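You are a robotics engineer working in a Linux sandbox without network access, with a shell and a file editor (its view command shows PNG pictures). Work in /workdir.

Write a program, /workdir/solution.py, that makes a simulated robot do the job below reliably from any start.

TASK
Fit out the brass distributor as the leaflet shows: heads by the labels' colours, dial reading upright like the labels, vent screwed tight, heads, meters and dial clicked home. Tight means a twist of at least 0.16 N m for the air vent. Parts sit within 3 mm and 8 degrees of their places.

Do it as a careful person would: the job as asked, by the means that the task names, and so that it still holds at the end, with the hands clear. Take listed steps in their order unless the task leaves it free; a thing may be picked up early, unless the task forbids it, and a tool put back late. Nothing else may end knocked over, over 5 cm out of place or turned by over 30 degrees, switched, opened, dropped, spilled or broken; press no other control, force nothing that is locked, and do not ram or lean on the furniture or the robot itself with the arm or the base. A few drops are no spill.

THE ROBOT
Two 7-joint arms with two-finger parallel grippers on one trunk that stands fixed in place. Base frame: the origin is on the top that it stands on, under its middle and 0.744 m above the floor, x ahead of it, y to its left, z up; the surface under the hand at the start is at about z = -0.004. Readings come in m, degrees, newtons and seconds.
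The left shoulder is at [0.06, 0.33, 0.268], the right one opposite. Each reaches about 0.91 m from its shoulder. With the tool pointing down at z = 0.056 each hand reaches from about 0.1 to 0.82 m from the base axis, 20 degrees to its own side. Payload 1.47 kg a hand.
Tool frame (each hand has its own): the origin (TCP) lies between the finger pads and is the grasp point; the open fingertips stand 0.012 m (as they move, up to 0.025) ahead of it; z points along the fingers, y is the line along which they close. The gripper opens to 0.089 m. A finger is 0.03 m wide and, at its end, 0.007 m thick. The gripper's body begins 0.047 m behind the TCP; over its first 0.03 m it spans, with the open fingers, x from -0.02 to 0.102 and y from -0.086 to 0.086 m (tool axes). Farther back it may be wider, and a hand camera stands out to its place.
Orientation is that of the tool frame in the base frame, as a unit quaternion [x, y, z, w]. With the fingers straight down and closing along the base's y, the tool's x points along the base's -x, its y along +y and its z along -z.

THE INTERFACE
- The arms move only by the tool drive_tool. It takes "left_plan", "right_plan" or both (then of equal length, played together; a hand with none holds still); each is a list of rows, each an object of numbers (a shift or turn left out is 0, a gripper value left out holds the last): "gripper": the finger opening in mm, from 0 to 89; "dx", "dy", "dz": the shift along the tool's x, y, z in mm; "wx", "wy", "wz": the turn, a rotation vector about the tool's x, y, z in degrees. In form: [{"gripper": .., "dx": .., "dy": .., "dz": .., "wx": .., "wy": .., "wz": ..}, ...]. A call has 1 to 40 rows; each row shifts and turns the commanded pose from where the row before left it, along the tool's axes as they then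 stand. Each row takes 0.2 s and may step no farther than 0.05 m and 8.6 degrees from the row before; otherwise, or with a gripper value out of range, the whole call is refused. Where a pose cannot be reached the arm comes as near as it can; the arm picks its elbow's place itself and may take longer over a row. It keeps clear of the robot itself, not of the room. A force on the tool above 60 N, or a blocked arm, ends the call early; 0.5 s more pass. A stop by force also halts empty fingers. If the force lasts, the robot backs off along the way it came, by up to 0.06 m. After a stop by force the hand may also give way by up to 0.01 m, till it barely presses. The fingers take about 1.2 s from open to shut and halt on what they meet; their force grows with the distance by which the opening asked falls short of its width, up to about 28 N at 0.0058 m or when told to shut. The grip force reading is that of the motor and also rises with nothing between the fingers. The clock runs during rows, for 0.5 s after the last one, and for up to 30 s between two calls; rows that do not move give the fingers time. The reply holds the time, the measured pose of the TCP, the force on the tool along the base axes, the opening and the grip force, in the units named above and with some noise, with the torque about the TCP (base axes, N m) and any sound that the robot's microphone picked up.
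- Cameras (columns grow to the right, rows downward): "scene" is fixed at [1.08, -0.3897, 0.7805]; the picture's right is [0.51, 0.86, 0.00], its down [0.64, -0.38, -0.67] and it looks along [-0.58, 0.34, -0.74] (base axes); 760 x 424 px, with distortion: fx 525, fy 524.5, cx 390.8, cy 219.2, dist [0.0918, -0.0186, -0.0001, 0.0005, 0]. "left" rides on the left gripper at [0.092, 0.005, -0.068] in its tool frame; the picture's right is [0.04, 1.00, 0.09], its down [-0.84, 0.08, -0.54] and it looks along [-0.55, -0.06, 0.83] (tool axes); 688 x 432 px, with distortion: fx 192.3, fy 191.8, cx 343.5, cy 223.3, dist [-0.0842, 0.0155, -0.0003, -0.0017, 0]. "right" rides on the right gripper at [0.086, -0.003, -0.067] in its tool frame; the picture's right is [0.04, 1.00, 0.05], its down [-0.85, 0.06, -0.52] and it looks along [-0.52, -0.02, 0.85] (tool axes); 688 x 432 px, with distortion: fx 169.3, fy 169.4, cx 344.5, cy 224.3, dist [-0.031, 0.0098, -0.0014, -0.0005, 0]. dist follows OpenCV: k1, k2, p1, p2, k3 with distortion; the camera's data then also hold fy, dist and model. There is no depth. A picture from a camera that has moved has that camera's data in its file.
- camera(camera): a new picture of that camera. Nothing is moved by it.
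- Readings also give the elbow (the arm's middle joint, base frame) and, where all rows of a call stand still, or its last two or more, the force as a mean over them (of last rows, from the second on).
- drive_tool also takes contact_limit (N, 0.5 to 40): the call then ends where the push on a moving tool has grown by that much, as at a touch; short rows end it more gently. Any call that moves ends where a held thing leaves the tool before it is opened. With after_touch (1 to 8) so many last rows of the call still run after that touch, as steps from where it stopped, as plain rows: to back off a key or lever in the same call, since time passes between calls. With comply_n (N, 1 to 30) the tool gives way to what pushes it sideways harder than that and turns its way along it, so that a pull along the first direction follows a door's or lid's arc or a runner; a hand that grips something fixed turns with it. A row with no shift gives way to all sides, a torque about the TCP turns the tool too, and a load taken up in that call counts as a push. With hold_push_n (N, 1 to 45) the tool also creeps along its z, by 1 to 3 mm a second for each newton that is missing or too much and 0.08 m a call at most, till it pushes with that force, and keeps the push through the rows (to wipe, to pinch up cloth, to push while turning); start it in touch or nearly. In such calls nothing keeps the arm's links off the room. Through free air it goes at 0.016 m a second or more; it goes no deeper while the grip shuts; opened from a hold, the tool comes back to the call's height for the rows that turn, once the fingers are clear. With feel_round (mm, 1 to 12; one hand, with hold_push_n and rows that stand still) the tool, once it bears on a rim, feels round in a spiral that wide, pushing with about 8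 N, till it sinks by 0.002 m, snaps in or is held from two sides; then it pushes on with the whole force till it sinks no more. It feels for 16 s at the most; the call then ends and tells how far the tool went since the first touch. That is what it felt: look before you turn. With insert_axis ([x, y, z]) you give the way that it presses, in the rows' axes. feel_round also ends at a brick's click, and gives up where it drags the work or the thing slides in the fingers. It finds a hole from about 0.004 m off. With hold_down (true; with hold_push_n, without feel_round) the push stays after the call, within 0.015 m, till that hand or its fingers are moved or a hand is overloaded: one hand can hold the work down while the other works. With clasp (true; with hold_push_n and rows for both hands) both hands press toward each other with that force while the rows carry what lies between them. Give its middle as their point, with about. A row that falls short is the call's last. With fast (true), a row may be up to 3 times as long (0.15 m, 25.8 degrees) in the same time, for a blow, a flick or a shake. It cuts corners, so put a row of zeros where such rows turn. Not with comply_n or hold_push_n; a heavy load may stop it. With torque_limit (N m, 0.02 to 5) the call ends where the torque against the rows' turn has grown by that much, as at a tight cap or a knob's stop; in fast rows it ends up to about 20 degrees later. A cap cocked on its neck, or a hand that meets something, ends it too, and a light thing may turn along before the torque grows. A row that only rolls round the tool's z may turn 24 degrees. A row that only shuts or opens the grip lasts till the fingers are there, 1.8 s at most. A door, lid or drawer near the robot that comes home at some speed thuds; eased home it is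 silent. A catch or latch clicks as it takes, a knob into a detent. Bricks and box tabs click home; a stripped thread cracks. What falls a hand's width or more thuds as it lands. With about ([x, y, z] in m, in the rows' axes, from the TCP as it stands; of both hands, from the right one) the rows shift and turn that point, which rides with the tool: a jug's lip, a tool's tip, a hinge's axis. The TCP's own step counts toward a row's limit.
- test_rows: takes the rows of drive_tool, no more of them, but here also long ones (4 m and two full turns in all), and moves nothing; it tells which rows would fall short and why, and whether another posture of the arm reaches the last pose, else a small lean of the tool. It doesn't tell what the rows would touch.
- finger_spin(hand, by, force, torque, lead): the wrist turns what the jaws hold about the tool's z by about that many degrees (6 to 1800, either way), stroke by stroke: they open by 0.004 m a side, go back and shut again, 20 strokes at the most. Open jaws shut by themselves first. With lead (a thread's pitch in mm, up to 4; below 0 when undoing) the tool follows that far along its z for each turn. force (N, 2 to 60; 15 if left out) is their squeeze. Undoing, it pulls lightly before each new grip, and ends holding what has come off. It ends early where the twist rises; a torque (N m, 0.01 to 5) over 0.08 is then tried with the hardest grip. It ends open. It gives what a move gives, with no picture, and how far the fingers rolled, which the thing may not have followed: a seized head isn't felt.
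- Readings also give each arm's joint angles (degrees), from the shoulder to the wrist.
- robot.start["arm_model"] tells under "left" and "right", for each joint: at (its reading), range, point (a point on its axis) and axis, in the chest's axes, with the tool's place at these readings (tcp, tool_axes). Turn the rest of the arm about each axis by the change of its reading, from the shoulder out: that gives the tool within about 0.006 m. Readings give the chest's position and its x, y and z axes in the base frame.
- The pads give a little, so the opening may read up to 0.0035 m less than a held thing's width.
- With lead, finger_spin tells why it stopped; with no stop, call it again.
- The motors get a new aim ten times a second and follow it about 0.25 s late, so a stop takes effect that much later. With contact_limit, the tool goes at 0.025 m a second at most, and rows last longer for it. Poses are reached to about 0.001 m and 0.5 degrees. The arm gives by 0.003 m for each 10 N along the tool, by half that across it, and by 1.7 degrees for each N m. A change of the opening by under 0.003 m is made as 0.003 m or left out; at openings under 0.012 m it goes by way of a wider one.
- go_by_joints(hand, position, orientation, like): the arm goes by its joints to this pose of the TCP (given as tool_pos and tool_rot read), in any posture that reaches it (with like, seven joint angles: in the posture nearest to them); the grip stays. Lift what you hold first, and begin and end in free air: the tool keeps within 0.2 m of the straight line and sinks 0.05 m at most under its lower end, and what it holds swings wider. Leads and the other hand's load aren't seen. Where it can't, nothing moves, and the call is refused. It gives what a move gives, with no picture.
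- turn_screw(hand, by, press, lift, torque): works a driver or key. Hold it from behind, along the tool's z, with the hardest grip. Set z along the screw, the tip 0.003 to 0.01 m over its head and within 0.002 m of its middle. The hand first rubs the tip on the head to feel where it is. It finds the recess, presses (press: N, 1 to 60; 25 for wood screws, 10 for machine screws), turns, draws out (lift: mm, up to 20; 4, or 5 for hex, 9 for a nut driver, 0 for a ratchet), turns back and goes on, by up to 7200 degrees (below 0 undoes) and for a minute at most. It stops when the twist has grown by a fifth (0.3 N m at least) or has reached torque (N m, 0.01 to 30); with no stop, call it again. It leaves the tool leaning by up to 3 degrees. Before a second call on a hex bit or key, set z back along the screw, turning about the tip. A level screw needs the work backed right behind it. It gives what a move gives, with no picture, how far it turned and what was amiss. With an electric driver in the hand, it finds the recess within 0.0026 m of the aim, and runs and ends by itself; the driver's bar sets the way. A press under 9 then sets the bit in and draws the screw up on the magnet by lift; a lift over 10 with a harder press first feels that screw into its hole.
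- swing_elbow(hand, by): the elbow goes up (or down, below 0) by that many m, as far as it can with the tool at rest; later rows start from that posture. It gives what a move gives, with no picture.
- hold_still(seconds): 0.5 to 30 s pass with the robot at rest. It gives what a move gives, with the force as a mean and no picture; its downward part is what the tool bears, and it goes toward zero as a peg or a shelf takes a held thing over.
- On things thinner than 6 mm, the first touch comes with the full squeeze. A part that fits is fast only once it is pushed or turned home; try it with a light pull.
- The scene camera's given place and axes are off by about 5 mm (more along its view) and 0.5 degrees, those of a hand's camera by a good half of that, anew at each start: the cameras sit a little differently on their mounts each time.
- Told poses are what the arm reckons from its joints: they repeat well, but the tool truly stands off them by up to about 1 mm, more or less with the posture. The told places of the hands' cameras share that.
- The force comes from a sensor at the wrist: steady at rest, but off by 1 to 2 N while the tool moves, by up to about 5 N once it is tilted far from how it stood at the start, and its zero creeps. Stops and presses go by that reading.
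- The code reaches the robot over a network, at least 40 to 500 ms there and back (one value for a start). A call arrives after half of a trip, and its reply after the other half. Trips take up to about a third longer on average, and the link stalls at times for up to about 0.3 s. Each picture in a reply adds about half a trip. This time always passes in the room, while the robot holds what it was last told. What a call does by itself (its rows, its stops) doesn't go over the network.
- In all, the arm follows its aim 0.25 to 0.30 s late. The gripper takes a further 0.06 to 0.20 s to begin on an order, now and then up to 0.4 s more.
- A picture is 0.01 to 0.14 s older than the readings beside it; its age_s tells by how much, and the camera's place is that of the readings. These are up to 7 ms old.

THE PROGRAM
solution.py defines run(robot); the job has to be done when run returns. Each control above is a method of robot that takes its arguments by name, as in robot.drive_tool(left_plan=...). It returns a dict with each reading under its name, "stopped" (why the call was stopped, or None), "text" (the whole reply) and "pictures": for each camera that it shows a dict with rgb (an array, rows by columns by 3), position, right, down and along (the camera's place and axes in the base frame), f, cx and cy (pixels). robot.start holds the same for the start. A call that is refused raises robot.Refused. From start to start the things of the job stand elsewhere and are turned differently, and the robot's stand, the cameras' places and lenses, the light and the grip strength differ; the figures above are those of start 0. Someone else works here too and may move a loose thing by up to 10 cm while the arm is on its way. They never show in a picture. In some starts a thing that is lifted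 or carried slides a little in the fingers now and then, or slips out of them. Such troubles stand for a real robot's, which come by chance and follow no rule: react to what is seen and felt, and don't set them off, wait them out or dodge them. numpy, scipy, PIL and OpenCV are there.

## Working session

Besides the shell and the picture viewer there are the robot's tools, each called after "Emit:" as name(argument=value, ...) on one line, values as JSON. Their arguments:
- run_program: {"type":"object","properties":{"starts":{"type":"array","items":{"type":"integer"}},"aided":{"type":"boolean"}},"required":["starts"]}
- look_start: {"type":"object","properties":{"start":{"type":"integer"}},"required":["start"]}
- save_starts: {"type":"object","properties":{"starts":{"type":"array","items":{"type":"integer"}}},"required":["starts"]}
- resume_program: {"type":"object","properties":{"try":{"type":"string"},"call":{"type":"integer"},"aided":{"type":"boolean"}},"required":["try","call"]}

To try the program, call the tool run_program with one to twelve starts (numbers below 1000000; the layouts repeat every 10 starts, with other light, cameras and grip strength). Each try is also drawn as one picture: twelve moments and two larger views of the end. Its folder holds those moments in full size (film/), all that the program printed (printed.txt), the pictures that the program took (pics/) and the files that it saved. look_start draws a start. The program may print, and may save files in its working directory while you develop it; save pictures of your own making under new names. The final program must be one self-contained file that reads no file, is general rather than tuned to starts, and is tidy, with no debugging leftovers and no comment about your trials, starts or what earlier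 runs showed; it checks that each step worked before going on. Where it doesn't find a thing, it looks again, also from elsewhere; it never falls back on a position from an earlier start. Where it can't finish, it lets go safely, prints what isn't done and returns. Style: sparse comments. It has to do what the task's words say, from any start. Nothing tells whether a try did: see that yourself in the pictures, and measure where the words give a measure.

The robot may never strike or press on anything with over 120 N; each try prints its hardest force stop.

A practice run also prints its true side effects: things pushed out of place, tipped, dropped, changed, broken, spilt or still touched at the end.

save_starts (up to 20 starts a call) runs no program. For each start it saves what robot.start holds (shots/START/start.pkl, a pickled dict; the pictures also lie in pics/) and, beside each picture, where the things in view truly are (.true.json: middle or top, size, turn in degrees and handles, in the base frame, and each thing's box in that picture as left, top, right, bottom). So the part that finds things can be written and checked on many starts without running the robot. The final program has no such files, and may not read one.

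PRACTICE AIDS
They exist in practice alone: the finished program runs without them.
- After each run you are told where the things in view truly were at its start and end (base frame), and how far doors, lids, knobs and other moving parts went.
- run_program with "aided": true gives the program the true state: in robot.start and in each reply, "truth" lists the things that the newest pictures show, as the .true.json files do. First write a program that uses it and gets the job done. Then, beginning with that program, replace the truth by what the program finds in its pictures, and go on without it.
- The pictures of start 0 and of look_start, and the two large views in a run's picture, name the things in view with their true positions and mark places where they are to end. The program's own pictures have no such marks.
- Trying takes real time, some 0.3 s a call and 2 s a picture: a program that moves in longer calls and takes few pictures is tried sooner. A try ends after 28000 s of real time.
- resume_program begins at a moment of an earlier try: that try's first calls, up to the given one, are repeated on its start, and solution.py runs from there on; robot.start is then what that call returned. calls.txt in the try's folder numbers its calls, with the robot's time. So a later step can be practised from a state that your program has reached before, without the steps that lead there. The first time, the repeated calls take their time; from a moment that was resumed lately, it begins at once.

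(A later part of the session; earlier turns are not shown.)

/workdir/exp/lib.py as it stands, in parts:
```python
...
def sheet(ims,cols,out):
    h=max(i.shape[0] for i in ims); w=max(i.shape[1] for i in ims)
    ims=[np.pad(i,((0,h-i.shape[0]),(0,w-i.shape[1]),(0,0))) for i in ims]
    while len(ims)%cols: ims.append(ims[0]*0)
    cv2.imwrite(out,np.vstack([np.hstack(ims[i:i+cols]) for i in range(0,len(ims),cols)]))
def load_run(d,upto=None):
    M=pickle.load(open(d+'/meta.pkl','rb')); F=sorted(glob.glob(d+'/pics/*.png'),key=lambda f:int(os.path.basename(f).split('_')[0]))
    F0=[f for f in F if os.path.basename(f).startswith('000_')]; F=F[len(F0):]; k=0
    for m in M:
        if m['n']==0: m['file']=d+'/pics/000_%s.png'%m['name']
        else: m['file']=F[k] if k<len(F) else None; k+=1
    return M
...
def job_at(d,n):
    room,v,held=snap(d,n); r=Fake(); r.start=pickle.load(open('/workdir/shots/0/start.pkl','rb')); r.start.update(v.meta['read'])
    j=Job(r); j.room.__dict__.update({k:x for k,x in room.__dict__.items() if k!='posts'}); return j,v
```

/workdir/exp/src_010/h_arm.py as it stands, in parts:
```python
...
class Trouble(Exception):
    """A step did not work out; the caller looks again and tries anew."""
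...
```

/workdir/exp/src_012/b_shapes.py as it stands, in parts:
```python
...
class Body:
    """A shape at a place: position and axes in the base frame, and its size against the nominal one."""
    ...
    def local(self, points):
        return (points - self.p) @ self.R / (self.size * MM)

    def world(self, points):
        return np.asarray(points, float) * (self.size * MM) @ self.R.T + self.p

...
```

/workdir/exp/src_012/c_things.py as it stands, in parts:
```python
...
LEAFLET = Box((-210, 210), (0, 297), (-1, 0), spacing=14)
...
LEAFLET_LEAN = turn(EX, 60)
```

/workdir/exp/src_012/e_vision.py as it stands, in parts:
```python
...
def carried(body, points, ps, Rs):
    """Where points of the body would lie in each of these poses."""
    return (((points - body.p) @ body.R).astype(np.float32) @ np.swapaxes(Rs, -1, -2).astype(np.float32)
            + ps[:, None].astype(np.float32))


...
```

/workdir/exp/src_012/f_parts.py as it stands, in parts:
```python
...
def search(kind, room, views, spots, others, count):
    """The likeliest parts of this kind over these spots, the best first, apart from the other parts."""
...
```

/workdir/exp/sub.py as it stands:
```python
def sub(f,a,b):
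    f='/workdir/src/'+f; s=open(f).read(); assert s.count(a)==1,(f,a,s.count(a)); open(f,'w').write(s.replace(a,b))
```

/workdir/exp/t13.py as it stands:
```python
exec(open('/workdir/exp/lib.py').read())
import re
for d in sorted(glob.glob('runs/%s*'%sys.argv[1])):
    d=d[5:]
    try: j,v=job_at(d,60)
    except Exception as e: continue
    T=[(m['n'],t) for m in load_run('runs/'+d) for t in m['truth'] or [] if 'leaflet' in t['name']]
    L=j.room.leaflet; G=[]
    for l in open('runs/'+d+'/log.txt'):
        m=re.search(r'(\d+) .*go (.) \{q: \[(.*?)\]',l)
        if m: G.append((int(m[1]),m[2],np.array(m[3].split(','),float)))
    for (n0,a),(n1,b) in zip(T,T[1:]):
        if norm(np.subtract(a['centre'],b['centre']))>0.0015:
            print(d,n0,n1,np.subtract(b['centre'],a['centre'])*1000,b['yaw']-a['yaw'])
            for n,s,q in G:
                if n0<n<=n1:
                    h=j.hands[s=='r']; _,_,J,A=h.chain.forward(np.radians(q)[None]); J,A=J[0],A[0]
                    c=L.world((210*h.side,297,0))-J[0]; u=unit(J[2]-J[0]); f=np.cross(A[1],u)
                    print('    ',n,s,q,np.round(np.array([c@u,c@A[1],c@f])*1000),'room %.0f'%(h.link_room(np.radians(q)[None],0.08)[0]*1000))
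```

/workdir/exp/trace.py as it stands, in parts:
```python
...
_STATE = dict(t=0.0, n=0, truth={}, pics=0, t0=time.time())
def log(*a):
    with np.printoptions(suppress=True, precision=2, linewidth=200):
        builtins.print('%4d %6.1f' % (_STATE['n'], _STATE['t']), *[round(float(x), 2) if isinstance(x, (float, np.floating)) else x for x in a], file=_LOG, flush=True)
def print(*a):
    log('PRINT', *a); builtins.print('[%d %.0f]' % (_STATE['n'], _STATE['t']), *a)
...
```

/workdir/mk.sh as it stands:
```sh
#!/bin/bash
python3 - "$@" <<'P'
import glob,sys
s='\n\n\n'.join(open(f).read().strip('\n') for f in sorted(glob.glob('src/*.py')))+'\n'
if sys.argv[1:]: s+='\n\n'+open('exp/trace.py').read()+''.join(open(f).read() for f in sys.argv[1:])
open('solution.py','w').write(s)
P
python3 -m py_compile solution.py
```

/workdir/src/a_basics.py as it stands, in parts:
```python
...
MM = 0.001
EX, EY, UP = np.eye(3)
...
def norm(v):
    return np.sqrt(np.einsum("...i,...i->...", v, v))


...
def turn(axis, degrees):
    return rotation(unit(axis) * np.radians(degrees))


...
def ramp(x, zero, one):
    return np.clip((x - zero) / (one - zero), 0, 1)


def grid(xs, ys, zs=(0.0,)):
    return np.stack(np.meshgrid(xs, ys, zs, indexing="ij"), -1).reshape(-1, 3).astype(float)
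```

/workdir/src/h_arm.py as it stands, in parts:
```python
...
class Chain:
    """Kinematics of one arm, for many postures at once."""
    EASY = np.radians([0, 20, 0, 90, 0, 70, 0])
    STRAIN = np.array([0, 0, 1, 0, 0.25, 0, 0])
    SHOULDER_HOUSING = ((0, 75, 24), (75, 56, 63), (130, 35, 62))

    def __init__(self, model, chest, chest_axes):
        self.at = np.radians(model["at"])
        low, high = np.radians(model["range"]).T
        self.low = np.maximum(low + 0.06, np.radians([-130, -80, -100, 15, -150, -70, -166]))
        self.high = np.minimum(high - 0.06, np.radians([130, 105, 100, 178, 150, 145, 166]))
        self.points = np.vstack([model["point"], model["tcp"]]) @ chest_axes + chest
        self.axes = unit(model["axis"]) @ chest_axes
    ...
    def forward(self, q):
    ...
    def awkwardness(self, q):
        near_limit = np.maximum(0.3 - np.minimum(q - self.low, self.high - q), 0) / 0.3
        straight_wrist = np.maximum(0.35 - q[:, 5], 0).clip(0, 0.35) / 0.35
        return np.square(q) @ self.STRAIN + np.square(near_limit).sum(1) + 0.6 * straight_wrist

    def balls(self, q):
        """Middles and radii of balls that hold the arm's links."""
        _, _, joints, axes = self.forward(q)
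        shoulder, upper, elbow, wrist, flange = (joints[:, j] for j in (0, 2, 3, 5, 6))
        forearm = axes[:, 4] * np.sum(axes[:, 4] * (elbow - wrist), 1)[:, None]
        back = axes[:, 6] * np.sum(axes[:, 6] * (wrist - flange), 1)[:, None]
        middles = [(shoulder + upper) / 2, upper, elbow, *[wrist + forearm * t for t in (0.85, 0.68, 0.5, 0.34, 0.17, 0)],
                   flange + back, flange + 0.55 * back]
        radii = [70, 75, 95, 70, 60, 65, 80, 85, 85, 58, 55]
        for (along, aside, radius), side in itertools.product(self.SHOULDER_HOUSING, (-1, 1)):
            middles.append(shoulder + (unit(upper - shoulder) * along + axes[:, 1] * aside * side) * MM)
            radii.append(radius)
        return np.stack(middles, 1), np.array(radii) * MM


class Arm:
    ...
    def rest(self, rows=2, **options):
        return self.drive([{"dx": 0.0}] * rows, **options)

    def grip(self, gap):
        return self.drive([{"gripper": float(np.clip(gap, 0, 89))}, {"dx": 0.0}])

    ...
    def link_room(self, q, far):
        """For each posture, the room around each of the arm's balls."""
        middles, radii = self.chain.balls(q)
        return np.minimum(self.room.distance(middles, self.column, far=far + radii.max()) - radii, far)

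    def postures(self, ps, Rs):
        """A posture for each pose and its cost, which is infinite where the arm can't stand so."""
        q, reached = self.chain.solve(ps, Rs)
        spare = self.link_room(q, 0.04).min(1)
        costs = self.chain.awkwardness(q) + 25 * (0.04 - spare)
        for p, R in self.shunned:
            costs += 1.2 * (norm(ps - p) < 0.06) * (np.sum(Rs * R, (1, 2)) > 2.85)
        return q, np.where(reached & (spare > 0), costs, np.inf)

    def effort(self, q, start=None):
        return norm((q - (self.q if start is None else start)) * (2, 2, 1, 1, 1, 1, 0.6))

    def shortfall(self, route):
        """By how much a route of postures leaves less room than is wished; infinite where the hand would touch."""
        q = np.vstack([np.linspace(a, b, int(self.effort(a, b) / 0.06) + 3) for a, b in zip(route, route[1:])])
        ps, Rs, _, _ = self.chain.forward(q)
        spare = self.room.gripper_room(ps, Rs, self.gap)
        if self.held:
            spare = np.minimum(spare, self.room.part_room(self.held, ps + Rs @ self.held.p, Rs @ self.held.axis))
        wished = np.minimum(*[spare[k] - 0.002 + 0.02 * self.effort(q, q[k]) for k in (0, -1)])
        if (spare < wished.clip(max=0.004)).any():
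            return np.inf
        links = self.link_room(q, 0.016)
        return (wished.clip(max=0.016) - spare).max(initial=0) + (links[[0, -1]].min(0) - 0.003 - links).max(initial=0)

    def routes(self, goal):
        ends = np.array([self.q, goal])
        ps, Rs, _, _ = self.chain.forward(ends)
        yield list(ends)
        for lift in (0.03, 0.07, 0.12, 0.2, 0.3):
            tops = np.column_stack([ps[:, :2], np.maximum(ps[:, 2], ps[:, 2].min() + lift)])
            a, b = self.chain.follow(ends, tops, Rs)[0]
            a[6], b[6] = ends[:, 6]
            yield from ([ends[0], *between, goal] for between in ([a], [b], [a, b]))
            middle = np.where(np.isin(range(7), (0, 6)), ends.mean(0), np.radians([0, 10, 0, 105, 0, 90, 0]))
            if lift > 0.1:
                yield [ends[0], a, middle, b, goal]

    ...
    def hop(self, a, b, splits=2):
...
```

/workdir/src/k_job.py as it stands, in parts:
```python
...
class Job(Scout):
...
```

View /workdir/runs/013_start1/film.png

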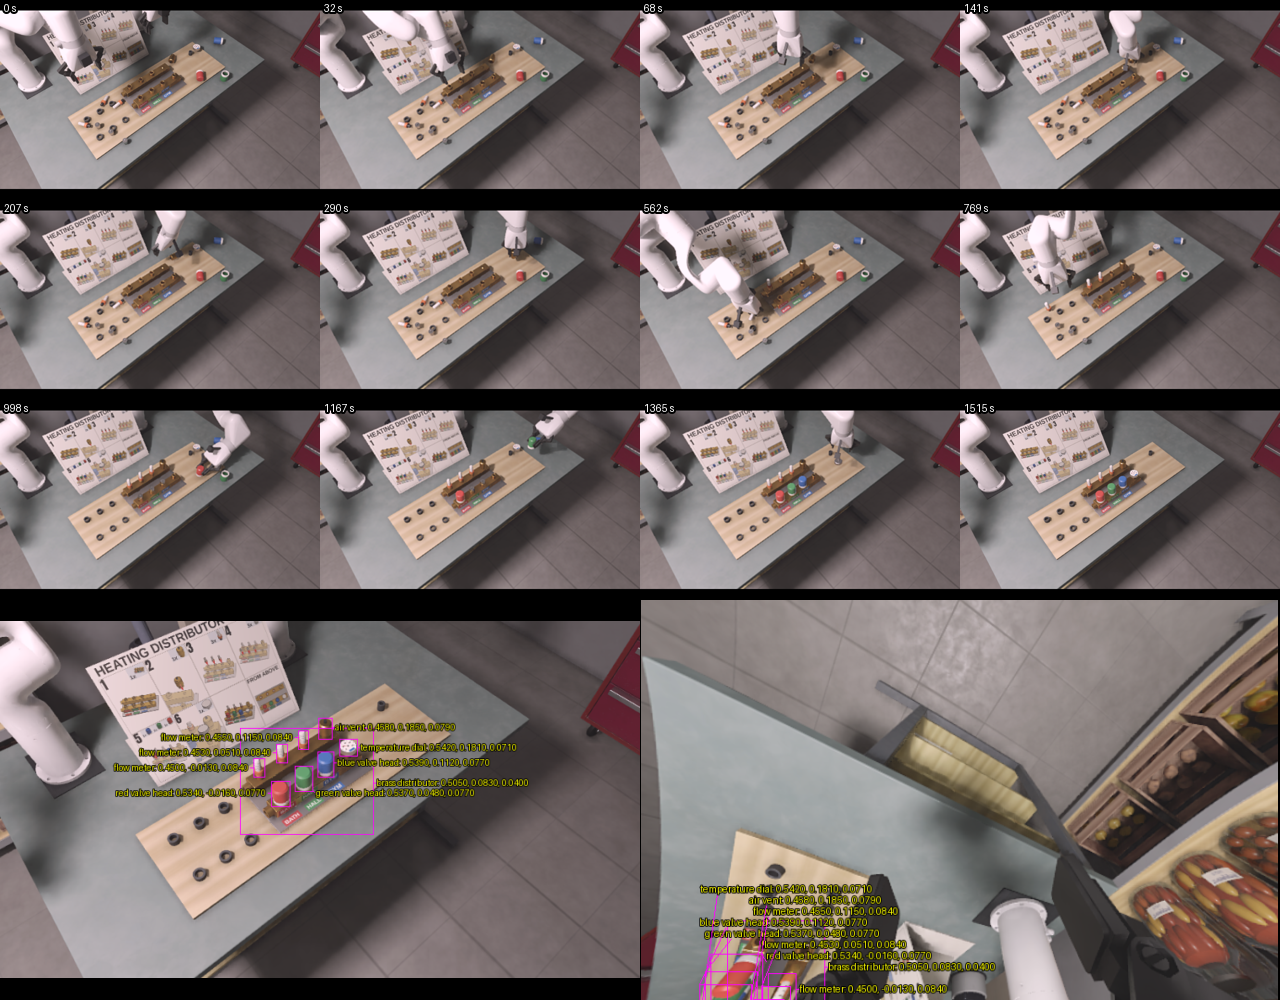

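```bash
cd /workdir && export OMP_NUM_THREADS=1 OPENBLAS_NUM_THREADS=1 && sed -i 's/,0.08)\[0\]\*1000/,0.08).min()*1000/' exp/t13.py && cat > exp/t20.py <<'E'
exec(open('/workdir/exp/lib.py').read())
ims=[np.full((500,900,3),255,'u1') for _ in range(2)]; D=[]
for d in sorted(glob.glob('runs/01[0-9]*')):
    d=d[5:]
    try: j,v=job_at(d,60)
    except Exception as e: continue
    T=[(m['n'],t) for m in load_run('runs/'+d) for t in m['truth'] or [] if 'leaflet' in t['name']]
    if not T: continue
    lines=open('runs/'+d+'/log.txt').readlines()
    for i,l in enumerate(lines):
        m=re.search(r'(\d+) .*go (.) \{q: \[(.*?)\]',l)
        if not m: continue
        n,s,q=int(m[1]),m[2]=='r',np.array(m[3].split(','),float)
        t=[t for k,t in T if k<=n][-1]; L=Body(LEAFLET,np.zeros(3),turn(UP,t['yaw'])@LEAFLET_LEAN); L.p=np.array(t['centre'])-L.world((0,148.5,0))+turn(UP,t['yaw'])@(0,-0.022,0.004)
        h=j.hands[s]; _,_,J,A=h.chain.forward(np.radians(q)[None]); J,A=J[0],A[0]
        P=L.world(np.vstack([grid(np.linspace(-210,210,85),(297,)),grid((-210,210),np.linspace(150,297,30))]))-J[0]
        a=A[1]*np.sign(np.cross(turn(UP,q[0]*h.chain.axes[0,2])@EX,A[1])[2]); lat=P@a*1000; rad=norm(P-np.outer(P@a,a))*1000
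        hit='leant' in l and ('leant' in lines[i+1] or 'leant' in lines[i+2])
        D.append((hit,s,lat,rad,d,n,q))
for hit,s,lat,rad,d,n,q in sorted(D,key=lambda x:x[0]):
    k=np.argsort(np.hypot(lat,rad))[:1 if hit else 999]
    for x,y in zip(lat[k],rad[k]): cv2.circle(ims[s],(int(450+2*x),int(480-2*y)),4 if hit else 1,(0,0,255) if hit else (0,160,0),-1)
    if hit: print(d,n,s,q,lat[k],rad[k])
for im in ims:
    for x in range(-200,201,50): cv2.line(im,(450+2*x,0),(450+2*x,480),(180,180,180)); cv2.putText(im,str(x),(440+2*x,495),0,0.4,(0,0,0))
    for y in range(0,201,50): cv2.line(im,(0,480-2*y),(900,480-2*y),(180,180,180))
sheet(ims,1,'v/drum.png')
E
python3 exp/t20.py
```

```text
010_start23 611 False [ -13.   65.    8.   45.   39.  109. -132.] [-92.376] [93.113]
010_start23 612 False [ -13.   69.    8.   44.   38.  107. -131.] [-92.376] [93.113]
010_start8 303 False [  28.   63.    7.   56.   24.  109. -147.] [-84.086] [110.342]
010_start8 317 False [  28.   62.    8.   56.   23.  108. -147.] [-83.216] [117.147]
013_start1 597 False [ -31.   57.    8.   69.   40.   95. -137.] [-133.954] [23.247]
013_start1 678 False [ -31.   59.    6.   53.   28.  119. -147.] [-133.332] [30.921]
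013_start1 679 False [ -31.   64.    6.   54.   27.  113. -147.] [-133.332] [30.921]
013_start52 563 False [ -38.   42.    8.   94.   50.   79. -137.] [-116.597] [41.183]
```

View /workdir/v/drum.png

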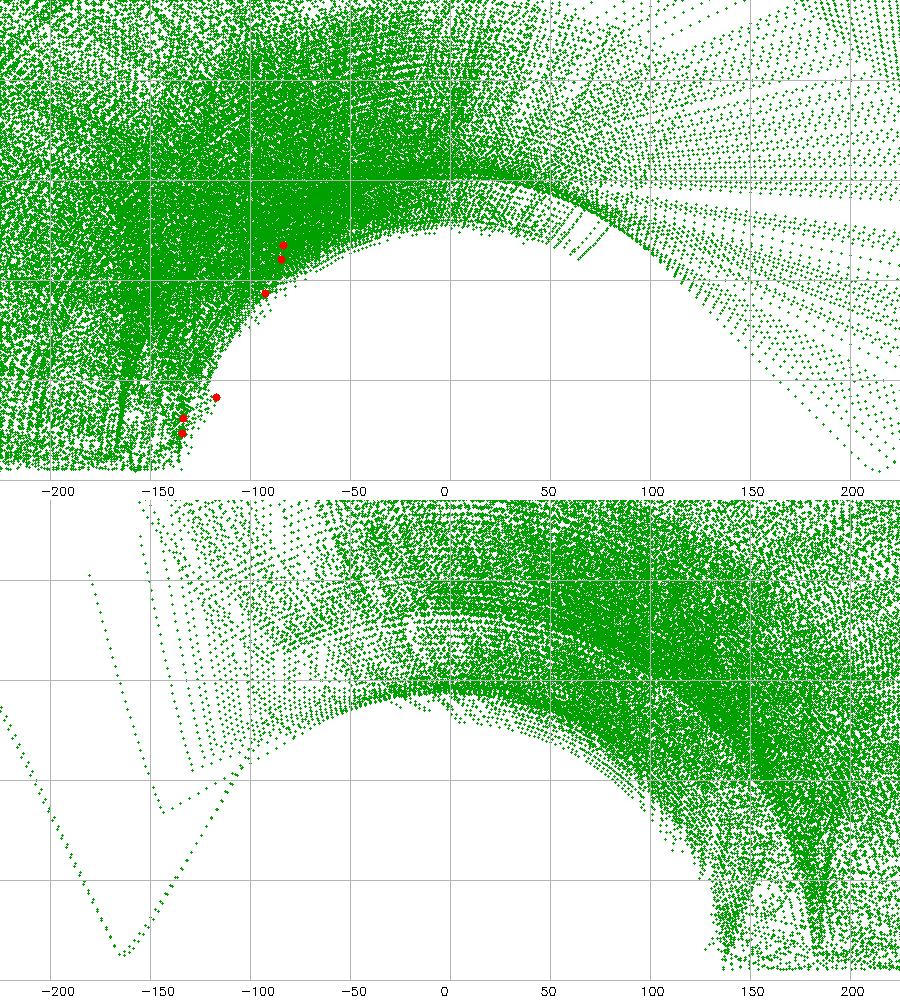

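```bash
cd /workdir && export OMP_NUM_THREADS=1 OPENBLAS_NUM_THREADS=1 && python3 - <<'E'
exec(open('exp/sub.py').read())
sub('h_arm.py','SHOULDER_HOUSING = ((0, 75, 24), (75, 56, 63), (130, 35, 62))','SHOULDER_HOUSING = ((130, 35, 62), (75, 56, 63), (15, 80, 56))')
sub('h_arm.py','''"""Middles and radii of balls that hold the arm's links."""''','''"""Middles and radii of balls that hold the arm's links. The last two are the shoulder's hub."""''')
sub('h_arm.py','''        spare = self.link_room(q, 0.04).min(1)
        costs = self.chain.awkwardness(q) + 25 * (0.04 - spare)
''','''        spare, at_hub = (balls.min(1) for balls in np.hsplit(self.link_room(q, 0.04), [-2]))
        costs = self.chain.awkwardness(q) + 25 * (0.04 - spare) + 3 * ramp(at_hub, 0.006, -0.02)
''')
sub('h_arm.py','links = self.link_room(q, 0.016)','links = self.link_room(q, 0.016)[:, :-2]')
E
(timeout 560 python3 exp/dry.py 0 1 6 9 > v/d1.txt 2>&1 & timeout 560 python3 exp/dry.py 0 2 8 5 12 > v/d2.txt 2>&1; wait); cat v/d1.txt v/d2.txt
cat > exp/slips.py <<'E'
exec(open('/workdir/exp/lib.py').read())
for d in sorted(glob.glob('runs/%s*'%sys.argv[1])):
    L=open(d+'/log.txt').readlines(); M=None; carries=0; tc=0
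    for i,l in enumerate(L):
        if 'APPROACH' in l: carries+=1
        if 'g: 0}' in l: t0=float(l.split()[1]); p0=re.search(r'\} \[(.*?)\]',l)[1]
        if 'PRINT' not in l and 'left the tool' in l:
            M=M or load_run(d); n=int(l.split()[0]); p=np.array(re.search(r'\} \[(.*?)\]',l)[1].split(),float)
            name=re.search(r'INSPECT ([a-z ]*) ',[x for x in L[:i] if 'INSPECT' in x][-1])[1]
            before=[t['centre'] for m in M if m['n']<n for t in m['truth'] or [] if t['name']==name]
            T=[t for m in M if n<m['n']<n+15 for t in m['truth'] or [] if t['name']==name and t['centre'] not in before]
            print(d[5:],n,name,l.split()[2],'dt %.1f'%(float(l.split()[1])-t0),'from',p0,'at',p,'->',T and (np.array(T[0]['centre'])*1000,T[0]['tilt'],round(norm((np.array(T[0]['centre'])*1000-p)[:2]))),'thud' in l)
    print('  ',d,carries)
E
python3 exp/slips.py 01
```

```text
1 0 ok  Vll Mrrr Mrrl Mrrr Ir Ir Ir Hllll Hlll Hll Dl hops 168 t 120 links 14 [ 39.  17. -10.] {}
6 0 ok  Vll Ml Mrrr Mlll Ir Ir Irlr Hll Hll Hl Dl hops 150 t 125 links 28 [33. 24. -1.] {}
9 0 ok  Vlll Mrr Mrrr Mrr Ir Ir Ir Hlr Hlr Hlll Dl hops 147 t 63 links 27 [25. 14. -4.] {}
2 0 ok  Vll Mr Mrrl Mrrl Ir Ir Ir Hll Hll Hlll Dl hops 142 t 47 links 17 [28. 14. -1.] {}
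8 0 ok  Vll Mrr Mrrr Mrrr Ir Ir Irrr Hll Hl Hll Drr hops 150 t 51 links 15 [36. 37. -5.] {}
5 0 ok  Vll Mrr Mrr Mrrr Ir Ir Ir Hll Hll Hlll Dl hops 146 t 69 links 41 [49. 25. -3.] {}
12 0 ok  Vll Mr Mrrl Mrrl Ir Ir Ir Hrrl Hll Hlll Dl hops 156 t 59 links 15 [27. 18. -1.] {}
   runs/010_start0 22
   runs/010_start1 1
   runs/010_start22 19
   runs/010_start23 22
   runs/010_start4 21
   runs/010_start5 0
   runs/010_start6 14
   runs/010_start7 21
010_start8 98 air vent go dt 2.4 from 306.8 289.   38.1 at [306.7 289.2  87.9] -> (array([299., 288.,  27.]), 0, 8) False
   runs/010_start8 24
   runs/010_start9 20
   runs/011_start8 1
   runs/012_start1 2
012_start33 152 flow meter go dt 3.5 from  455.9 -273.1   51.  at [ 579.3 -136.6  131. ] -> (array([ 607., -161.,    8.]), 112, 37) False
012_start33 605 blue valve head go dt 5.3 from 740.7 259.6  22.8 at [676.8 265.9  58.8] -> (array([ 531.,   -8., -731.]), 90, 310) True
   runs/012_start33 22
012_start38 104 air vent dt dt 1.8 from 333.7 292.4  36.4 at [333.7 292.5  84.1] -> (array([302., 316.,  17.]), 90, 39) False
012_start38 456 valve insert dt dt 2.6 from  572.5 -157.5   49.1 at [ 571.6 -158.2   99.1] -> (array([522., -79.,  11.]), 82, 93) False
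   runs/012_start38 21
   runs/012_start44 21
   runs/012_start47 20
   runs/012_start5 0
   runs/012_start6 20
013_start1 69 air vent dt dt 1.6 from 430.3 269.2  42.  at [429.6 269.7  89.5] -> (array([424., 276.,  22.]), 90, 8) False
013_start1 114 air vent dt dt 1.6 from 417.3 297.   38.4 at [418.2 296.6  83.3] -> (array([418., 303.,  22.]), 90, 6) False
013_start1 537 red valve head go dt 2.6 from 588.  323.7  42.4 at [587.5 322.8  92.4] -> (array([590., 322.,  31.]), 0, 3) False
   runs/013_start1 27
013_start35 244 flow meter dt dt 1.8 from 525.8 141.4  52.1 at [525.3 141.1 102.1] -> (array([524., 141.,  30.]), 0, 1) False
013_start35 347 valve insert go dt 3.8 from  576.  -298.6   46.4 at [578.3  10.5 209.4] -> (array([683., -57.,   0.]), 82, 125) True
013_start35 483 valve insert go dt 5.7 from 679.  -52.1  19.5 at [ 511.1 -149.7   98.4] -> (array([ 518., -149.,   18.]), 0, 7) False
   runs/013_start35 23
013_start38 317 flow meter dt dt 1.6 from 421.6 -46.7  30.  at [421.4 -46.7  75. ] -> (array([413., -41.,  11.]), 96, 10) False
   runs/013_start38 23
   runs/013_start5 22
   runs/013_start52 20
   runs/013_start59 21
```

```bash
cd /workdir && python3 - <<'E'
exec(open('exp/sub.py').read())
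sub('h_arm.py','for lift in (0.03, 0.07, 0.12, 0.2, 0.3):','for lift in (0.02, 0.04, 0.06, 0.08, 0.1, 0.13, 0.2, 0.3):')
E
grep -n "SHOULDER_HOUSING =\|at_hub\|lift in" src/h_arm.py
cat > exp/stress.py <<'E'
_RNG = np.random.default_rng()
_travel = Arm.travel
_DROPS = []
def _dropping(self, goal):
    if not self.held or len(_DROPS) >= 7 or _RNG.random() > 0.27:
        return _travel(self, goal)
    route = next((r for r in self.routes(goal) if self.shortfall(r) < MM), None)
    if route is None:
        return _travel(self, goal)
    w = np.array([self.effort(a, b) for a, b in zip(route, route[1:])]) + 1e-6
    k = _RNG.choice(len(w), p=w / w.sum())
    for a, b in zip(route[:k], route[1:k + 1]): self.hop(a, b)
    self.hop(route[k], route[k] + (route[k + 1] - route[k]) * _RNG.uniform(0.2, 1))
    _DROPS.append(1); log('DROP', self.held.kind.name, self.room.distributor.local(self.carried.middle))
    self.grip(self.gap + 14); self.rest(3); self.grip(0)
    raise Trouble('test drop')
Arm.travel = _dropping
def print(*a):
    log('PRINT', *a)
    if ':' not in a[0] or 'Not done' in a[0]: builtins.print('[%d %.0f]' % (_STATE['n'], _STATE['t']), *a)
Job.TRIES = 12
E
./mk.sh exp/dbg.py exp/stress.py
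```

```text
17:    SHOULDER_HOUSING = ((130, 35, 62), (75, 56, 63), (15, 80, 56))
165:        spare, at_hub = (balls.min(1) for balls in np.hsplit(self.link_room(q, 0.04), [-2]))
166:        costs = self.chain.awkwardness(q) + 25 * (0.04 - spare) + 3 * ramp(at_hub, 0.006, -0.02)
191:        for lift in (0.02, 0.04, 0.06, 0.08, 0.1, 0.13, 0.2, 0.3):
```

Emit:
run_program(starts=[60,61,62,63,64,66,67,69], aided=true)

```text
start 60: the program ran to its end; ended at 813 s after 402 calls; force stops 0; side effects: hm vent on the floor; picture: runs/014_start60/film.png
truly, at the start (base frame, m): brass distributor middle [0.496, -0.067, 0.036], turned -81.0 degrees; valve insert middle [0.643, -0.298, 0.022], turned -136.0 degrees; valve insert middle [0.666, -0.381, 0.022], turned 61.0 degrees; valve insert middle [0.559, -0.318, 0.022], turned 129.0 degrees; red valve head middle [0.6, 0.101, 0.022], turned -46.0 degrees; flow meter middle [0.517, -0.27, 0.014], turned -24.0 degrees; green valve head middle [0.472, 0.168, 0.022], turned -158.0 degrees; flow meter middle [0.447, -0.355, 0.014], turned -174.0 degrees; blue valve head middle [0.602, 0.224, 0.018], turned 50.0 degrees; flow meter middle [0.464, -0.404, 0.014], turned 44.0 degrees; air vent middle [0.393, 0.103, 0.019], turned 30.0 degrees; temperature dial middle [0.381, 0.248, 0.02], turned -167.0 degrees; distributor parts board middle [0.51, -0.076, 0.011], turned 98.0 degrees; distributor leaflet middle [0.214, -0.027, 0.129], turned 106.0 degrees
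truly, at the end (base frame, m): brass distributor middle [0.496, -0.067, 0.036], turned -81.0 degrees; valve insert middle [0.643, -0.298, 0.022], turned -136.0 degrees; valve insert middle [0.666, -0.381, 0.022], turned 61.0 degrees; valve insert middle [0.559, -0.318, 0.022], turned 129.0 degrees; red valve head middle [0.639, 0.135, 0.019], turned -5.0 degrees; flow meter middle [0.517, -0.27, 0.014], turned -24.0 degrees; green valve head middle [0.472, 0.168, 0.022], turned -158.0 degrees; flow meter middle [0.447, -0.353, 0.014], turned 136.0 degrees; blue valve head middle [0.602, 0.224, 0.018], turned 51.0 degrees; flow meter middle [0.464, -0.404, 0.014], turned 43.0 degrees; temperature dial middle [0.381, 0.248, 0.02], turned -167.0 degrees
[402 813] Not done: air vent, flow meter, flow meter, flow meter, valve insert, valve insert, valve insert, red valve head, green valve head, blue valve head, temperature dial

start 61: the program ran to its end; ended at 1758 s after 1007 calls; force stops 0; side effects: hm head0 on the floor; picture: runs/014_start61/film.png
truly, at the start (base frame, m): brass distributor middle [0.505, 0.083, 0.04], turned 88.0 degrees; valve insert middle [0.502, -0.228, 0.025], turned 15.0 degrees; valve insert middle [0.567, -0.204, 0.025], turned 126.0 degrees; valve insert middle [0.635, -0.183, 0.016], turned 3.0 degrees; red valve head middle [0.617, 0.314, 0.025], turned 46.0 degrees; flow meter middle [0.462, -0.095, 0.017], turned -27.0 degrees; green valve head middle [0.687, 0.387, 0.022], turned 16.0 degrees; flow meter middle [0.404, -0.133, 0.017], turned -173.0 degrees; blue valve head middle [0.521, 0.55, 0.016], turned -54.0 degrees; flow meter middle [0.455, -0.271, 0.017], turned -126.0 degrees; air vent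 middle [0.428, 0.282, 0.022], turned 33.0 degrees; temperature dial middle [0.46, 0.43, 0.023], turned 74.0 degrees; distributor parts board middle [0.503, 0.079, 0.013], turned 88.0 degrees; distributor leaflet middle [0.196, 0.017, 0.13], turned 89.0 degrees
truly, at the end (base frame, m): brass distributor middle [0.505, 0.084, 0.04], turned 88.0 degrees; valve insert middle [0.54, 0.112, 0.071], turned 12.0 degrees; valve insert middle [0.537, 0.048, 0.071], turned -71.0 degrees; valve insert middle [0.535, -0.017, 0.071], turned -9.0 degrees; red valve head middle [0.682, 0.756, -0.724], turned -73.0 degrees; flow meter middle [0.453, 0.051, 0.084], turned 91.0 degrees; green valve head middle [0.687, 0.387, 0.022], turned 16.0 degrees; flow meter middle [0.45, -0.013, 0.084], turned -73.0 degrees; blue valve head middle [0.519, 0.553, 0.016], turned -54.0 degrees; flow meter middle [0.455, 0.116, 0.084], turned -110.0 degrees; air vent middle [0.458, 0.185, 0.079], turned -48.0 degrees; temperature dial middle [0.46, 0.43, 0.023], turned 74.0 degrees
[1007 1758] Not done: red valve head, green valve head, blue valve head, temperature dial

start 62: the program ran to its end; ended at 2082 s after 1244 calls; force stops 0; side effects: none; picture: runs/014_start62/film.png
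truly, at the start (base frame, m): brass distributor middle [0.471, 0.072, 0.037], turned -178.0 degrees; valve insert middle [0.481, -0.184, 0.024], turned -62.0 degrees; valve insert middle [0.472, -0.118, 0.024], turned -94.0 degrees; valve insert middle [0.459, -0.243, 0.024], turned -4.0 degrees; red valve head middle [0.627, 0.183, 0.021], turned 3.0 degrees; flow meter middle [0.377, -0.125, 0.016], turned 132.0 degrees; green valve head middle [0.54, 0.332, 0.024], turned 89.0 degrees; flow meter middle [0.421, -0.155, 0.037], turned 87.0 degrees; blue valve head middle [0.69, 0.387, 0.015], turned -5.0 degrees; flow meter middle [0.411, -0.238, 0.016], turned 108.0 degrees; air vent middle [0.441, 0.266, 0.021], turned -57.0 degrees; temperature dial middle [0.444, 0.39, 0.024], turned 87.0 degrees; distributor leaflet middle [0.194, 0.049, 0.13], turned 84.0 degrees; distributor parts board middle [0.486, 0.093, 0.012], turned 87.0 degrees
truly, at the end (base frame, m): brass distributor middle [0.471, 0.072, 0.037], turned -178.0 degrees; valve insert middle [0.482, -0.184, 0.024], turned -62.0 degrees; valve insert middle [0.472, -0.119, 0.024], turned -94.0 degrees; valve insert middle [0.459, -0.243, 0.024], turned -4.0 degrees; red valve head middle [0.628, 0.187, 0.02], turned 47.0 degrees; flow meter middle [0.566, 0.026, 0.08], turned 169.0 degrees; green valve head middle [0.54, 0.332, 0.024], turned 89.0 degrees; flow meter middle [0.452, 0.054, 0.021], turned 92.0 degrees; blue valve head middle [0.69, 0.387, 0.015], turned -5.0 degrees; flow meter middle [0.505, 0.024, 0.079], turned 55.0 degrees; air vent middle [0.377, 0.019, 0.073], turned -135.0 degrees; temperature dial middle [0.444, 0.389, 0.024], turned 87.0 degrees
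[1244 2082] Not done: flow meter, valve insert, valve insert, valve insert, red valve head, green valve head, blue valve head, temperature dial

start 63: the program ran to its end; ended at 344 s after 204 calls; force stops 0; side effects: none; picture: runs/014_start63/film.png
truly, at the start (base frame, m): brass distributor middle [0.503, -0.034, 0.033], turned -171.0 degrees; valve insert middle [0.622, -0.252, 0.0], turned -93.0 degrees; valve insert middle [0.422, -0.331, 0.018], turned 70.0 degrees; valve insert middle [0.425, -0.404, 0.009], turned -180.0 degrees; red valve head middle [0.645, 0.177, 0.018], turned 154.0 degrees; flow meter middle [0.44, -0.176, 0.009], turned -33.0 degrees; green valve head middle [0.58, 0.229, 0.018], turned 39.0 degrees; flow meter middle [0.387, -0.186, 0.009], turned -50.0 degrees; blue valve head middle [0.75, 0.246, 0.009], turned -72.0 degrees; flow meter middle [0.38, -0.268, 0.009], turned -133.0 degrees; air vent middle [0.501, 0.179, 0.015], turned 23.0 degrees; temperature dial middle [0.513, 0.351, 0.016], turned 82.0 degrees; distributor leaflet middle [0.195, 0.045, 0.123], turned 84.0 degrees; distributor parts board middle [0.501, 0.001, 0.006], turned 81.0 degrees
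truly, at the end (base frame, m): brass distributor middle [0.503, -0.034, 0.033], turned -171.0 degrees; valve insert middle [0.622, -0.252, 0.0], turned -93.0 degrees; valve insert middle [0.422, -0.331, 0.018], turned 70.0 degrees; valve insert middle [0.425, -0.404, 0.009], turned -180.0 degrees; red valve head middle [0.645, 0.177, 0.018], turned 154.0 degrees; flow meter middle [0.44, -0.176, 0.01], turned -33.0 degrees; green valve head middle [0.58, 0.229, 0.018], turned 39.0 degrees; flow meter middle [0.387, -0.186, 0.01], turned -51.0 degrees; blue valve head middle [0.75, 0.246, 0.009], turned -72.0 degrees; flow meter middle [0.38, -0.268, 0.01], turned -133.0 degrees; air vent middle [0.321, 0.14, 0.006], turned -151.0 degrees; temperature dial middle [0.513, 0.351, 0.016], turned 82.0 degrees
[204 344] Not done: air vent, flow meter, flow meter, flow meter, valve insert, valve insert, valve insert, red valve head, green valve head, blue valve head, temperature dial

start 64: the program ran to its end; ended at 683 s after 393 calls; force stops 0; side effects: none; picture: runs/014_start64/film.png
truly, at the start (base frame, m): brass distributor middle [0.497, 0.021, 0.041], turned 118.0 degrees; valve insert middle [0.337, -0.351, 0.026], turned 145.0 degrees; valve insert middle [0.369, -0.196, 0.026], turned -2.0 degrees; valve insert middle [0.373, -0.327, 0.026], turned -133.0 degrees; red valve head middle [0.669, 0.08, 0.026], turned -122.0 degrees; flow meter middle [0.288, -0.149, 0.018], turned -13.0 degrees; green valve head middle [0.711, 0.171, 0.026], turned 87.0 degrees; flow meter middle [0.268, -0.219, 0.018], turned -133.0 degrees; blue valve head middle [0.812, 0.09, 0.017], turned 74.0 degrees; flow meter middle [0.209, -0.224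, 0.018], turned 12.0 degrees; air vent middle [0.567, 0.203, 0.034], turned 52.0 degrees; temperature dial middle [0.664, 0.295, 0.024], turned 138.0 degrees; distributor leaflet middle [0.256, 0.254, 0.131], turned 57.0 degrees; distributor parts board middle [0.479, -0.006, 0.014], turned 52.0 degrees
truly, at the end (base frame, m): brass distributor middle [0.497, 0.021, 0.041], turned 118.0 degrees; valve insert middle [0.337, -0.351, 0.026], turned 145.0 degrees; valve insert middle [0.369, -0.196, 0.026], turned -2.0 degrees; valve insert middle [0.373, -0.327, 0.026], turned -133.0 degrees; red valve head middle [0.669, 0.08, 0.026], turned -122.0 degrees; flow meter middle [0.288, -0.149, 0.018], turned -14.0 degrees; green valve head middle [0.711, 0.171, 0.026], turned 87.0 degrees; flow meter middle [0.268, -0.219, 0.018], turned -133.0 degrees; blue valve head middle [0.812, 0.09, 0.017], turned 74.0 degrees; flow meter middle [0.209, -0.224, 0.018], turned 10.0 degrees; air vent middle [0.449, 0.097, 0.03], turned 35.0 degrees; temperature dial middle [0.664, 0.295, 0.024], turned 138.0 degrees; distributor leaflet middle [0.256, 0.254, 0.131], turned 57.0 degrees
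[393 683] Not done: air vent, flow meter, flow meter, flow meter, valve insert, valve insert, valve insert, red valve head, green valve head, blue valve head, temperature dial

start 66: the program ran to its end; ended at 1136 s after 618 calls; force stops 0; side effects: none; picture: runs/014_start66/film.png
truly, at the start (base frame, m): brass distributor middle [0.487, 0.04, 0.032], turned -167.0 degrees; valve insert middle [0.584, -0.312, 0.002], turned 5.0 degrees; valve insert middle [0.591, -0.226, 0.019], turned -100.0 degrees; valve insert middle [0.633, -0.206, 0.019], turned 90.0 degrees; red valve head middle [0.525, 0.203, 0.019], turned 66.0 degrees; flow meter middle [0.466, -0.101, 0.032], turned 89.0 degrees; green valve head middle [0.533, 0.302, 0.019], turned 145.0 degrees; flow meter middle [0.455, -0.134, 0.011], turned -28.0 degrees; blue valve head middle [0.586, 0.418, 0.024], turned 89.0 degrees; flow meter middle [0.427, -0.204, 0.011], turned -132.0 degrees; air vent middle [0.427, 0.198, 0.016], turned -54.0 degrees; temperature dial middle [0.47, 0.288, 0.017], turned -128.0 degrees; distributor parts board middle [0.522, 0.087, 0.007], turned 89.0 degrees; distributor leaflet middle [0.184, -0.015, 0.125], turned 91.0 degrees
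truly, at the end (base frame, m): brass distributor middle [0.486, 0.04, 0.032], turned -167.0 degrees; valve insert middle [0.584, -0.312, 0.002], turned 5.0 degrees; valve insert middle [0.591, -0.226, 0.019], turned -100.0 degrees; valve insert middle [0.633, -0.206, 0.019], turned 90.0 degrees; red valve head middle [0.525, 0.203, 0.019], turned 66.0 degrees; flow meter middle [0.589, 0.014, 0.076], turned 87.0 degrees; green valve head middle [0.533, 0.302, 0.019], turned 145.0 degrees; flow meter middle [0.287, 0.182, 0.002], turned 177.0 degrees; blue valve head middle [0.587, 0.418, 0.024], turned 89.0 degrees; flow meter middle [0.529, 0.0, 0.075], turned 28.0 degrees; air vent middle [0.404, -0.029, 0.067], turned 28.0 degrees; temperature dial middle [0.47, 0.288, 0.017], turned -128.0 degrees
[618 1136] Not done: flow meter, valve insert, valve insert, valve insert, red valve head, green valve head, blue valve head, temperature dial

start 67: the program ran to its end; ended at 1637 s after 943 calls; force stops 0; side effects: none; picture: runs/014_start67/film.png
truly, at the start (base frame, m): brass distributor middle [0.473, 0.046, 0.033], turned -179.0 degrees; valve insert middle [0.67, -0.287, 0.02], turned -36.0 degrees; valve insert middle [0.624, -0.235, 0.02], turned -135.0 degrees; valve insert middle [0.632, -0.149, 0.02], turned 176.0 degrees; red valve head middle [0.53, 0.205, 0.02], turned 75.0 degrees; flow meter middle [0.431, -0.124, 0.011], turned 10.0 degrees; green valve head middle [0.499, 0.331, 0.02], turned 7.0 degrees; flow meter middle [0.454, -0.213, 0.011], turned 11.0 degrees; blue valve head middle [0.516, 0.425, 0.02], turned -59.0 degrees; flow meter middle [0.477, -0.277, 0.011], turned 42.0 degrees; air vent middle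 [0.391, 0.265, 0.017], turned 33.0 degrees; temperature dial middle [0.369, 0.334, 0.018], turned 175.0 degrees; distributor leaflet middle [0.17, -0.027, 0.125], turned 105.0 degrees; distributor parts board middle [0.498, 0.071, 0.007], turned 99.0 degrees
truly, at the end (base frame, m): brass distributor middle [0.472, 0.046, 0.033], turned -179.0 degrees; red valve head middle [0.57, 0.08, 0.071], turned 57.0 degrees; flow meter middle [0.507, -0.005, 0.078], turned 72.0 degrees; green valve head middle [0.506, 0.08, 0.07], turned -75.0 degrees; flow meter middle [0.571, -0.004, 0.079], turned -62.0 degrees; blue valve head middle [0.441, 0.079, 0.069], turned 36.0 degrees; flow meter middle [0.442, -0.006, 0.077], turned -87.0 degrees; air vent middle [0.373, -0.007, 0.07], turned -146.0 degrees; temperature dial middle [0.372, 0.078, 0.063], turned 179.0 degrees
[943 1637] The distributor is fitted out.

start 69: the program ran to its end; ended at 1086 s after 509 calls; force stops 0; side effects: hm meter1 on the floor; picture: runs/014_start69/film.png
truly, at the start (base frame, m): brass distributor middle [0.468, -0.122, 0.039], turned 154.0 degrees; valve insert middle [0.617, -0.332, 0.024], turned 177.0 degrees; valve insert middle [0.615, -0.381, 0.024], turned 141.0 degrees; valve insert middle [0.509, -0.285, 0.024], turned 63.0 degrees; red valve head middle [0.541, 0.078, 0.024], turned -58.0 degrees; flow meter middle [0.42, -0.324, 0.016], turned 40.0 degrees; green valve head middle [0.498, 0.153, 0.024], turned 171.0 degrees; flow meter middle [0.419, -0.365, 0.016], turned -54.0 degrees; blue valve head middle [0.624, 0.287, 0.016], turned -71.0 degrees; flow meter middle [0.438, -0.467, 0.016], turned 171.0 degrees; air vent middle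 [0.393, 0.117, 0.021], turned -123.0 degrees; temperature dial middle [0.411, 0.246, 0.022], turned -19.0 degrees; distributor parts board middle [0.495, -0.105, 0.012], turned 91.0 degrees; distributor leaflet middle [0.17, 0.001, 0.13], turned 91.0 degrees
truly, at the end (base frame, m): brass distributor middle [0.468, -0.122, 0.039], turned 154.0 degrees; valve insert middle [0.617, -0.332, 0.024], turned 177.0 degrees; valve insert middle [0.615, -0.381, 0.024], turned 141.0 degrees; valve insert middle [0.509, -0.285, 0.024], turned 63.0 degrees; red valve head middle [0.541, 0.078, 0.024], turned -58.0 degrees; flow meter middle [0.396, -0.258, 0.016], turned -59.0 degrees; green valve head middle [0.498, 0.153, 0.024], turned 171.0 degrees; blue valve head middle [0.624, 0.287, 0.016], turned -71.0 degrees; flow meter middle [0.438, -0.467, 0.016], turned 171.0 degrees; air vent middle [0.358, -0.124, 0.077], turned -157.0 degrees; temperature dial middle [0.411, 0.246, 0.022], turned -19.0 degrees
[509 1086] Not done: flow meter, flow meter, flow meter, valve insert, valve insert, valve insert, red valve head, green valve head, blue valve head, temperature dial
```

```bash
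cd /workdir && export OMP_NUM_THREADS=1 OPENBLAS_NUM_THREADS=1 && cat > exp/drops.py <<'E'
exec(open('/workdir/exp/lib.py').read())
for d in sorted(glob.glob('runs/%s*'%sys.argv[1])):
    L=open(d+'/log.txt').readlines(); M=load_run(d); print('==',d); last=None; c=0
    for i,l in enumerate(L):
        n=int(l.split()[0])
        if 'DROP' in l:
            name=re.search(r'DROP ([a-z ]*) ',l)[1]; p=np.array(re.search(r'\} \[(.*?)\]',L[i+1])[1].split(),float)
            before=[t['centre'] for m in M if m['n']<n for t in m['truth'] or [] if t['name']==name]
            T=[t for m in M if n<m['n']<n+60 for t in m['truth'] or [] if t['name']==name and min(norm(np.array(before)-t['centre']))>0.003]
            print('\n',re.sub(' +',' ',l.strip()),'tcp',p,'->',T and (np.array(T[0]['centre'])*1000,T[0]['tilt'],round(norm((np.array(T[0]['centre'])*1000-p)[:2]))),end='\n      ')
        elif 'PRINT' in l and 'test drop' not in l: print(n,l.split(':')[-1].strip()[-26:],end='; ')
    print()
E
python3 exp/drops.py 014
```

```text
== runs/014_start60

 117 243.1 DROP air vent [-128.99 99.07 107.27] tcp [573.6  73.8 124.4] -> (array([ 848.,  352., -729.]), 90, 391)
      132  is no longer where it was; 143  is no longer where it was; 149  is no longer where it was; 191 none is to be seen; 233 none is to be seen; 274 none is to be seen; 315 none is to be seen; 357 none is to be seen; 399 none is to be seen; 402 lve head, temperature dial; 
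== runs/014_start61

 70 135.6 DROP air vent [199.98 91. 52.72] tcp [418.1 294.2  82. ] -> (array([427., 309.,  22.]), 90, 17)
      296 the flow meter has slipped; 308  is no longer where it was; 
 328 672.4 DROP flow meter [-316.34 4.02 79.98] tcp [ 492.7 -268.    95.7] -> (array([ 450., -222.,   17.]), 96, 63)
      340  is no longer where it was; 
 408 791.0 DROP valve insert [-165.76 -89.43 88.67] tcp [591.5 -94.7 129.4] -> (array([ 702., -109.,    8.]), 82, 111)
      420  is no longer where it was; 
 485 906.5 DROP valve insert [-122.23 -62.89 101.22] tcp [565.9 -47.4 141.2] -> (array([563., -99.,  17.]), 82, 52)
      497  is no longer where it was; 
 612 1112.1 DROP red valve head [274.54 -91.93 64.93] tcp [610.7 350.9  90.1] -> (array([710., 510.,  16.]), 90, 188)
      624  is no longer where it was; 
 680 1233.2 DROP red valve head [308.96 -78.25 61.41] tcp [601.6 407.9  86.4] -> (array([587., 419.,  25.]), 90, 18)
      
 702 1267.4 DROP red valve head [311.08 -70.72 66.7 ] tcp [597.6 400.9  87.8] -> (array([ 682.,  756., -724.]), 90, 365)
      714  is no longer where it was; 756 none is to be seen; 797 none is to be seen; 838 none is to be seen; 880 none is to be seen; 921 none is to be seen; 962 none is to be seen; 1005 none is to be seen; 1007 lve head, temperature dial; 
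== runs/014_start62

 127 340.4 DROP flow meter [-61.37 103.2 108.7 ] tcp [534.8 -30.8 137.8] -> (array([535., -31.,  35.]), 0, 0)
      
 152 373.9 DROP flow meter [-84.68 67.23 105.34] tcp [556.7   7.3 135. ] -> (array([401., -60.,  16.]), 96, 170)
      164  is no longer where it was; 
 272 589.2 DROP flow meter [-80.07 -64.31 118.38] tcp [548.1 140.1 147.5] -> (array([546., 140.,  41.]), 1, 2)
      
 331 695.2 DROP flow meter [ 20.07 121.98 55.82] tcp [466.1 -52.   80.6] -> (array([483., -18.,  16.]), 96, 38)
      348  is no longer where it was; 
 369 752.7 DROP flow meter [-11.22 112.75 52.97] tcp [497.6 -47.1  78. ] -> (array([507., -26.,  16.]), 96, 23)
      384  is no longer where it was; 
 435 854.1 DROP flow meter [-41.06 -33.99 116.33] tcp [509.4 107.4 144.2] -> (array([452.,  54.,  21.]), 97, 78)
      447  is no longer where it was; 
 507 975.9 DROP flow meter [ 96.91 303.59 53.35] tcp [ 385.3 -248.7   82.4] -> (array([ 397., -249.,   16.]), 96, 12)
      786 none is to be seen; 828 none is to be seen; 869 none is to be seen; 910 none is to be seen; 952 none is to be seen; 993 none is to be seen; 1034 none is to be seen; 1075 none is to be seen; 1117 none is to be seen; 1159 none is to be seen; 1200 none is to be seen; 1242 none is to be seen; 1244 lve head, temperature dial; 
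== runs/014_start63

 72 143.0 DROP air vent [ 13.96 -245.59 63.56] tcp [453.8 204.1  74.4] -> (array([347., 190.,   6.]), 90, 108)
      84  is no longer where it was; 
 99 184.2 DROP air vent [ 86.7 -235.69 51.51] tcp [384.6 182.8  73.3] -> (array([321., 140.,   6.]), 90, 77)
      111  is no longer where it was; 118 ips can't be brought there; 124 ips can't be brought there; 130 ips can't be brought there; 178 ips can't be brought there; 184 ips can't be brought there; 190 ips can't be brought there; 196 ips can't be brought there; 202 ips can't be brought there; 204 lve head, temperature dial; 
== runs/014_start64
71 se is now the measured one; 80  is no longer where it was; 86  is no longer where it was; 
 154 274.4 DROP air vent [ 81.57 7.88 113.41] tcp [450.1  95.1 138.3] -> (array([437., 118.,  30.]), 90, 26)
      
 175 306.7 DROP air vent [107.22 6.7 80.18] tcp [437.9 119.1 101.5] -> (array([449.,  97.,  30.]), 90, 25)
      223 none is to be seen; 266 none is to be seen; 307 none is to be seen; 348 none is to be seen; 391 none is to be seen; 393 lve head, temperature dial; 
== runs/014_start66

 96 176.2 DROP air vent [ 61.34 0.04 119.64] tcp [425.2  25.5 130.8] -> (array([423.,  22.,  31.]), 1, 4)
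      
 279 614.6 DROP flow meter [ 4.7 -163.85 114.47] tcp [426.  171.1 138.5] -> (array([286., 184.,   2.]), 96, 141)
      291  is no longer where it was; 307 get hold of the flow meter; 314  is no longer where it was; 355 none is to be seen; 397 none is to be seen; 439 none is to be seen; 483 none is to be seen; 525 none is to be seen; 582 get hold of the flow meter; 599 get hold of the flow meter; 616 get hold of the flow meter; 618 lve head, temperature dial; 
== runs/014_start67
226 se is now the measured one; 
 356 720.2 DROP valve insert [-133.89 78.92 122.1 ] tcp [614.7 -37.1 161. ] -> (array([608., -76.,  11.]), 82, 39)
      370  is no longer where it was; 
 413 801.6 DROP valve insert [-68.55 88.39 144.63] tcp [544.8 -47.3 184. ] -> (array([ 551., -135.,   11.]), 82, 88)
      425  is no longer where it was; 
 463 878.5 DROP valve insert [-10.03 203.59 65.06] tcp [ 489.8 -170.1   95.2] -> (array([ 443., -259.,   11.]), 82, 100)
      
 695 1260.8 DROP green valve head [ 4.08 -275.39 45.88] tcp [471.1 339.9  60.6] -> (array([409., 326.,  20.]), 89, 64)
      707  is no longer where it was; 
 724 1302.1 DROP green valve head [ 86.38 -251.24 87.89] tcp [394.7 314.1 116.6] -> (array([533., 156.,  19.]), 90, 210)
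      736  is no longer where it was; 943 distributor is fitted out.; 
== runs/014_start69
102 se is now the measured one; 
 156 406.3 DROP flow meter [ 8.73 230.49 45.31] tcp [ 361.6 -343.5   82.9] -> (array([ 343., -384.,    7.]), 96, 45)
      168  is no longer where it was; 
 208 517.8 DROP flow meter [-90.47 51.36 107.14] tcp [ 529.1 -211.9  140.4] -> (array([ 511., -157.,   23.]), 96, 58)
      220  is no longer where it was; 
 325 733.2 DROP flow meter [-93.17 34.16 110.33] tcp [ 538.1 -197.7  142.6] -> (array([ 797., -598., -733.]), 96, 477)
      337  is no longer where it was; 456 se is now the measured one; 507  is no longer where it was; 509 lve head, temperature dial; 
```

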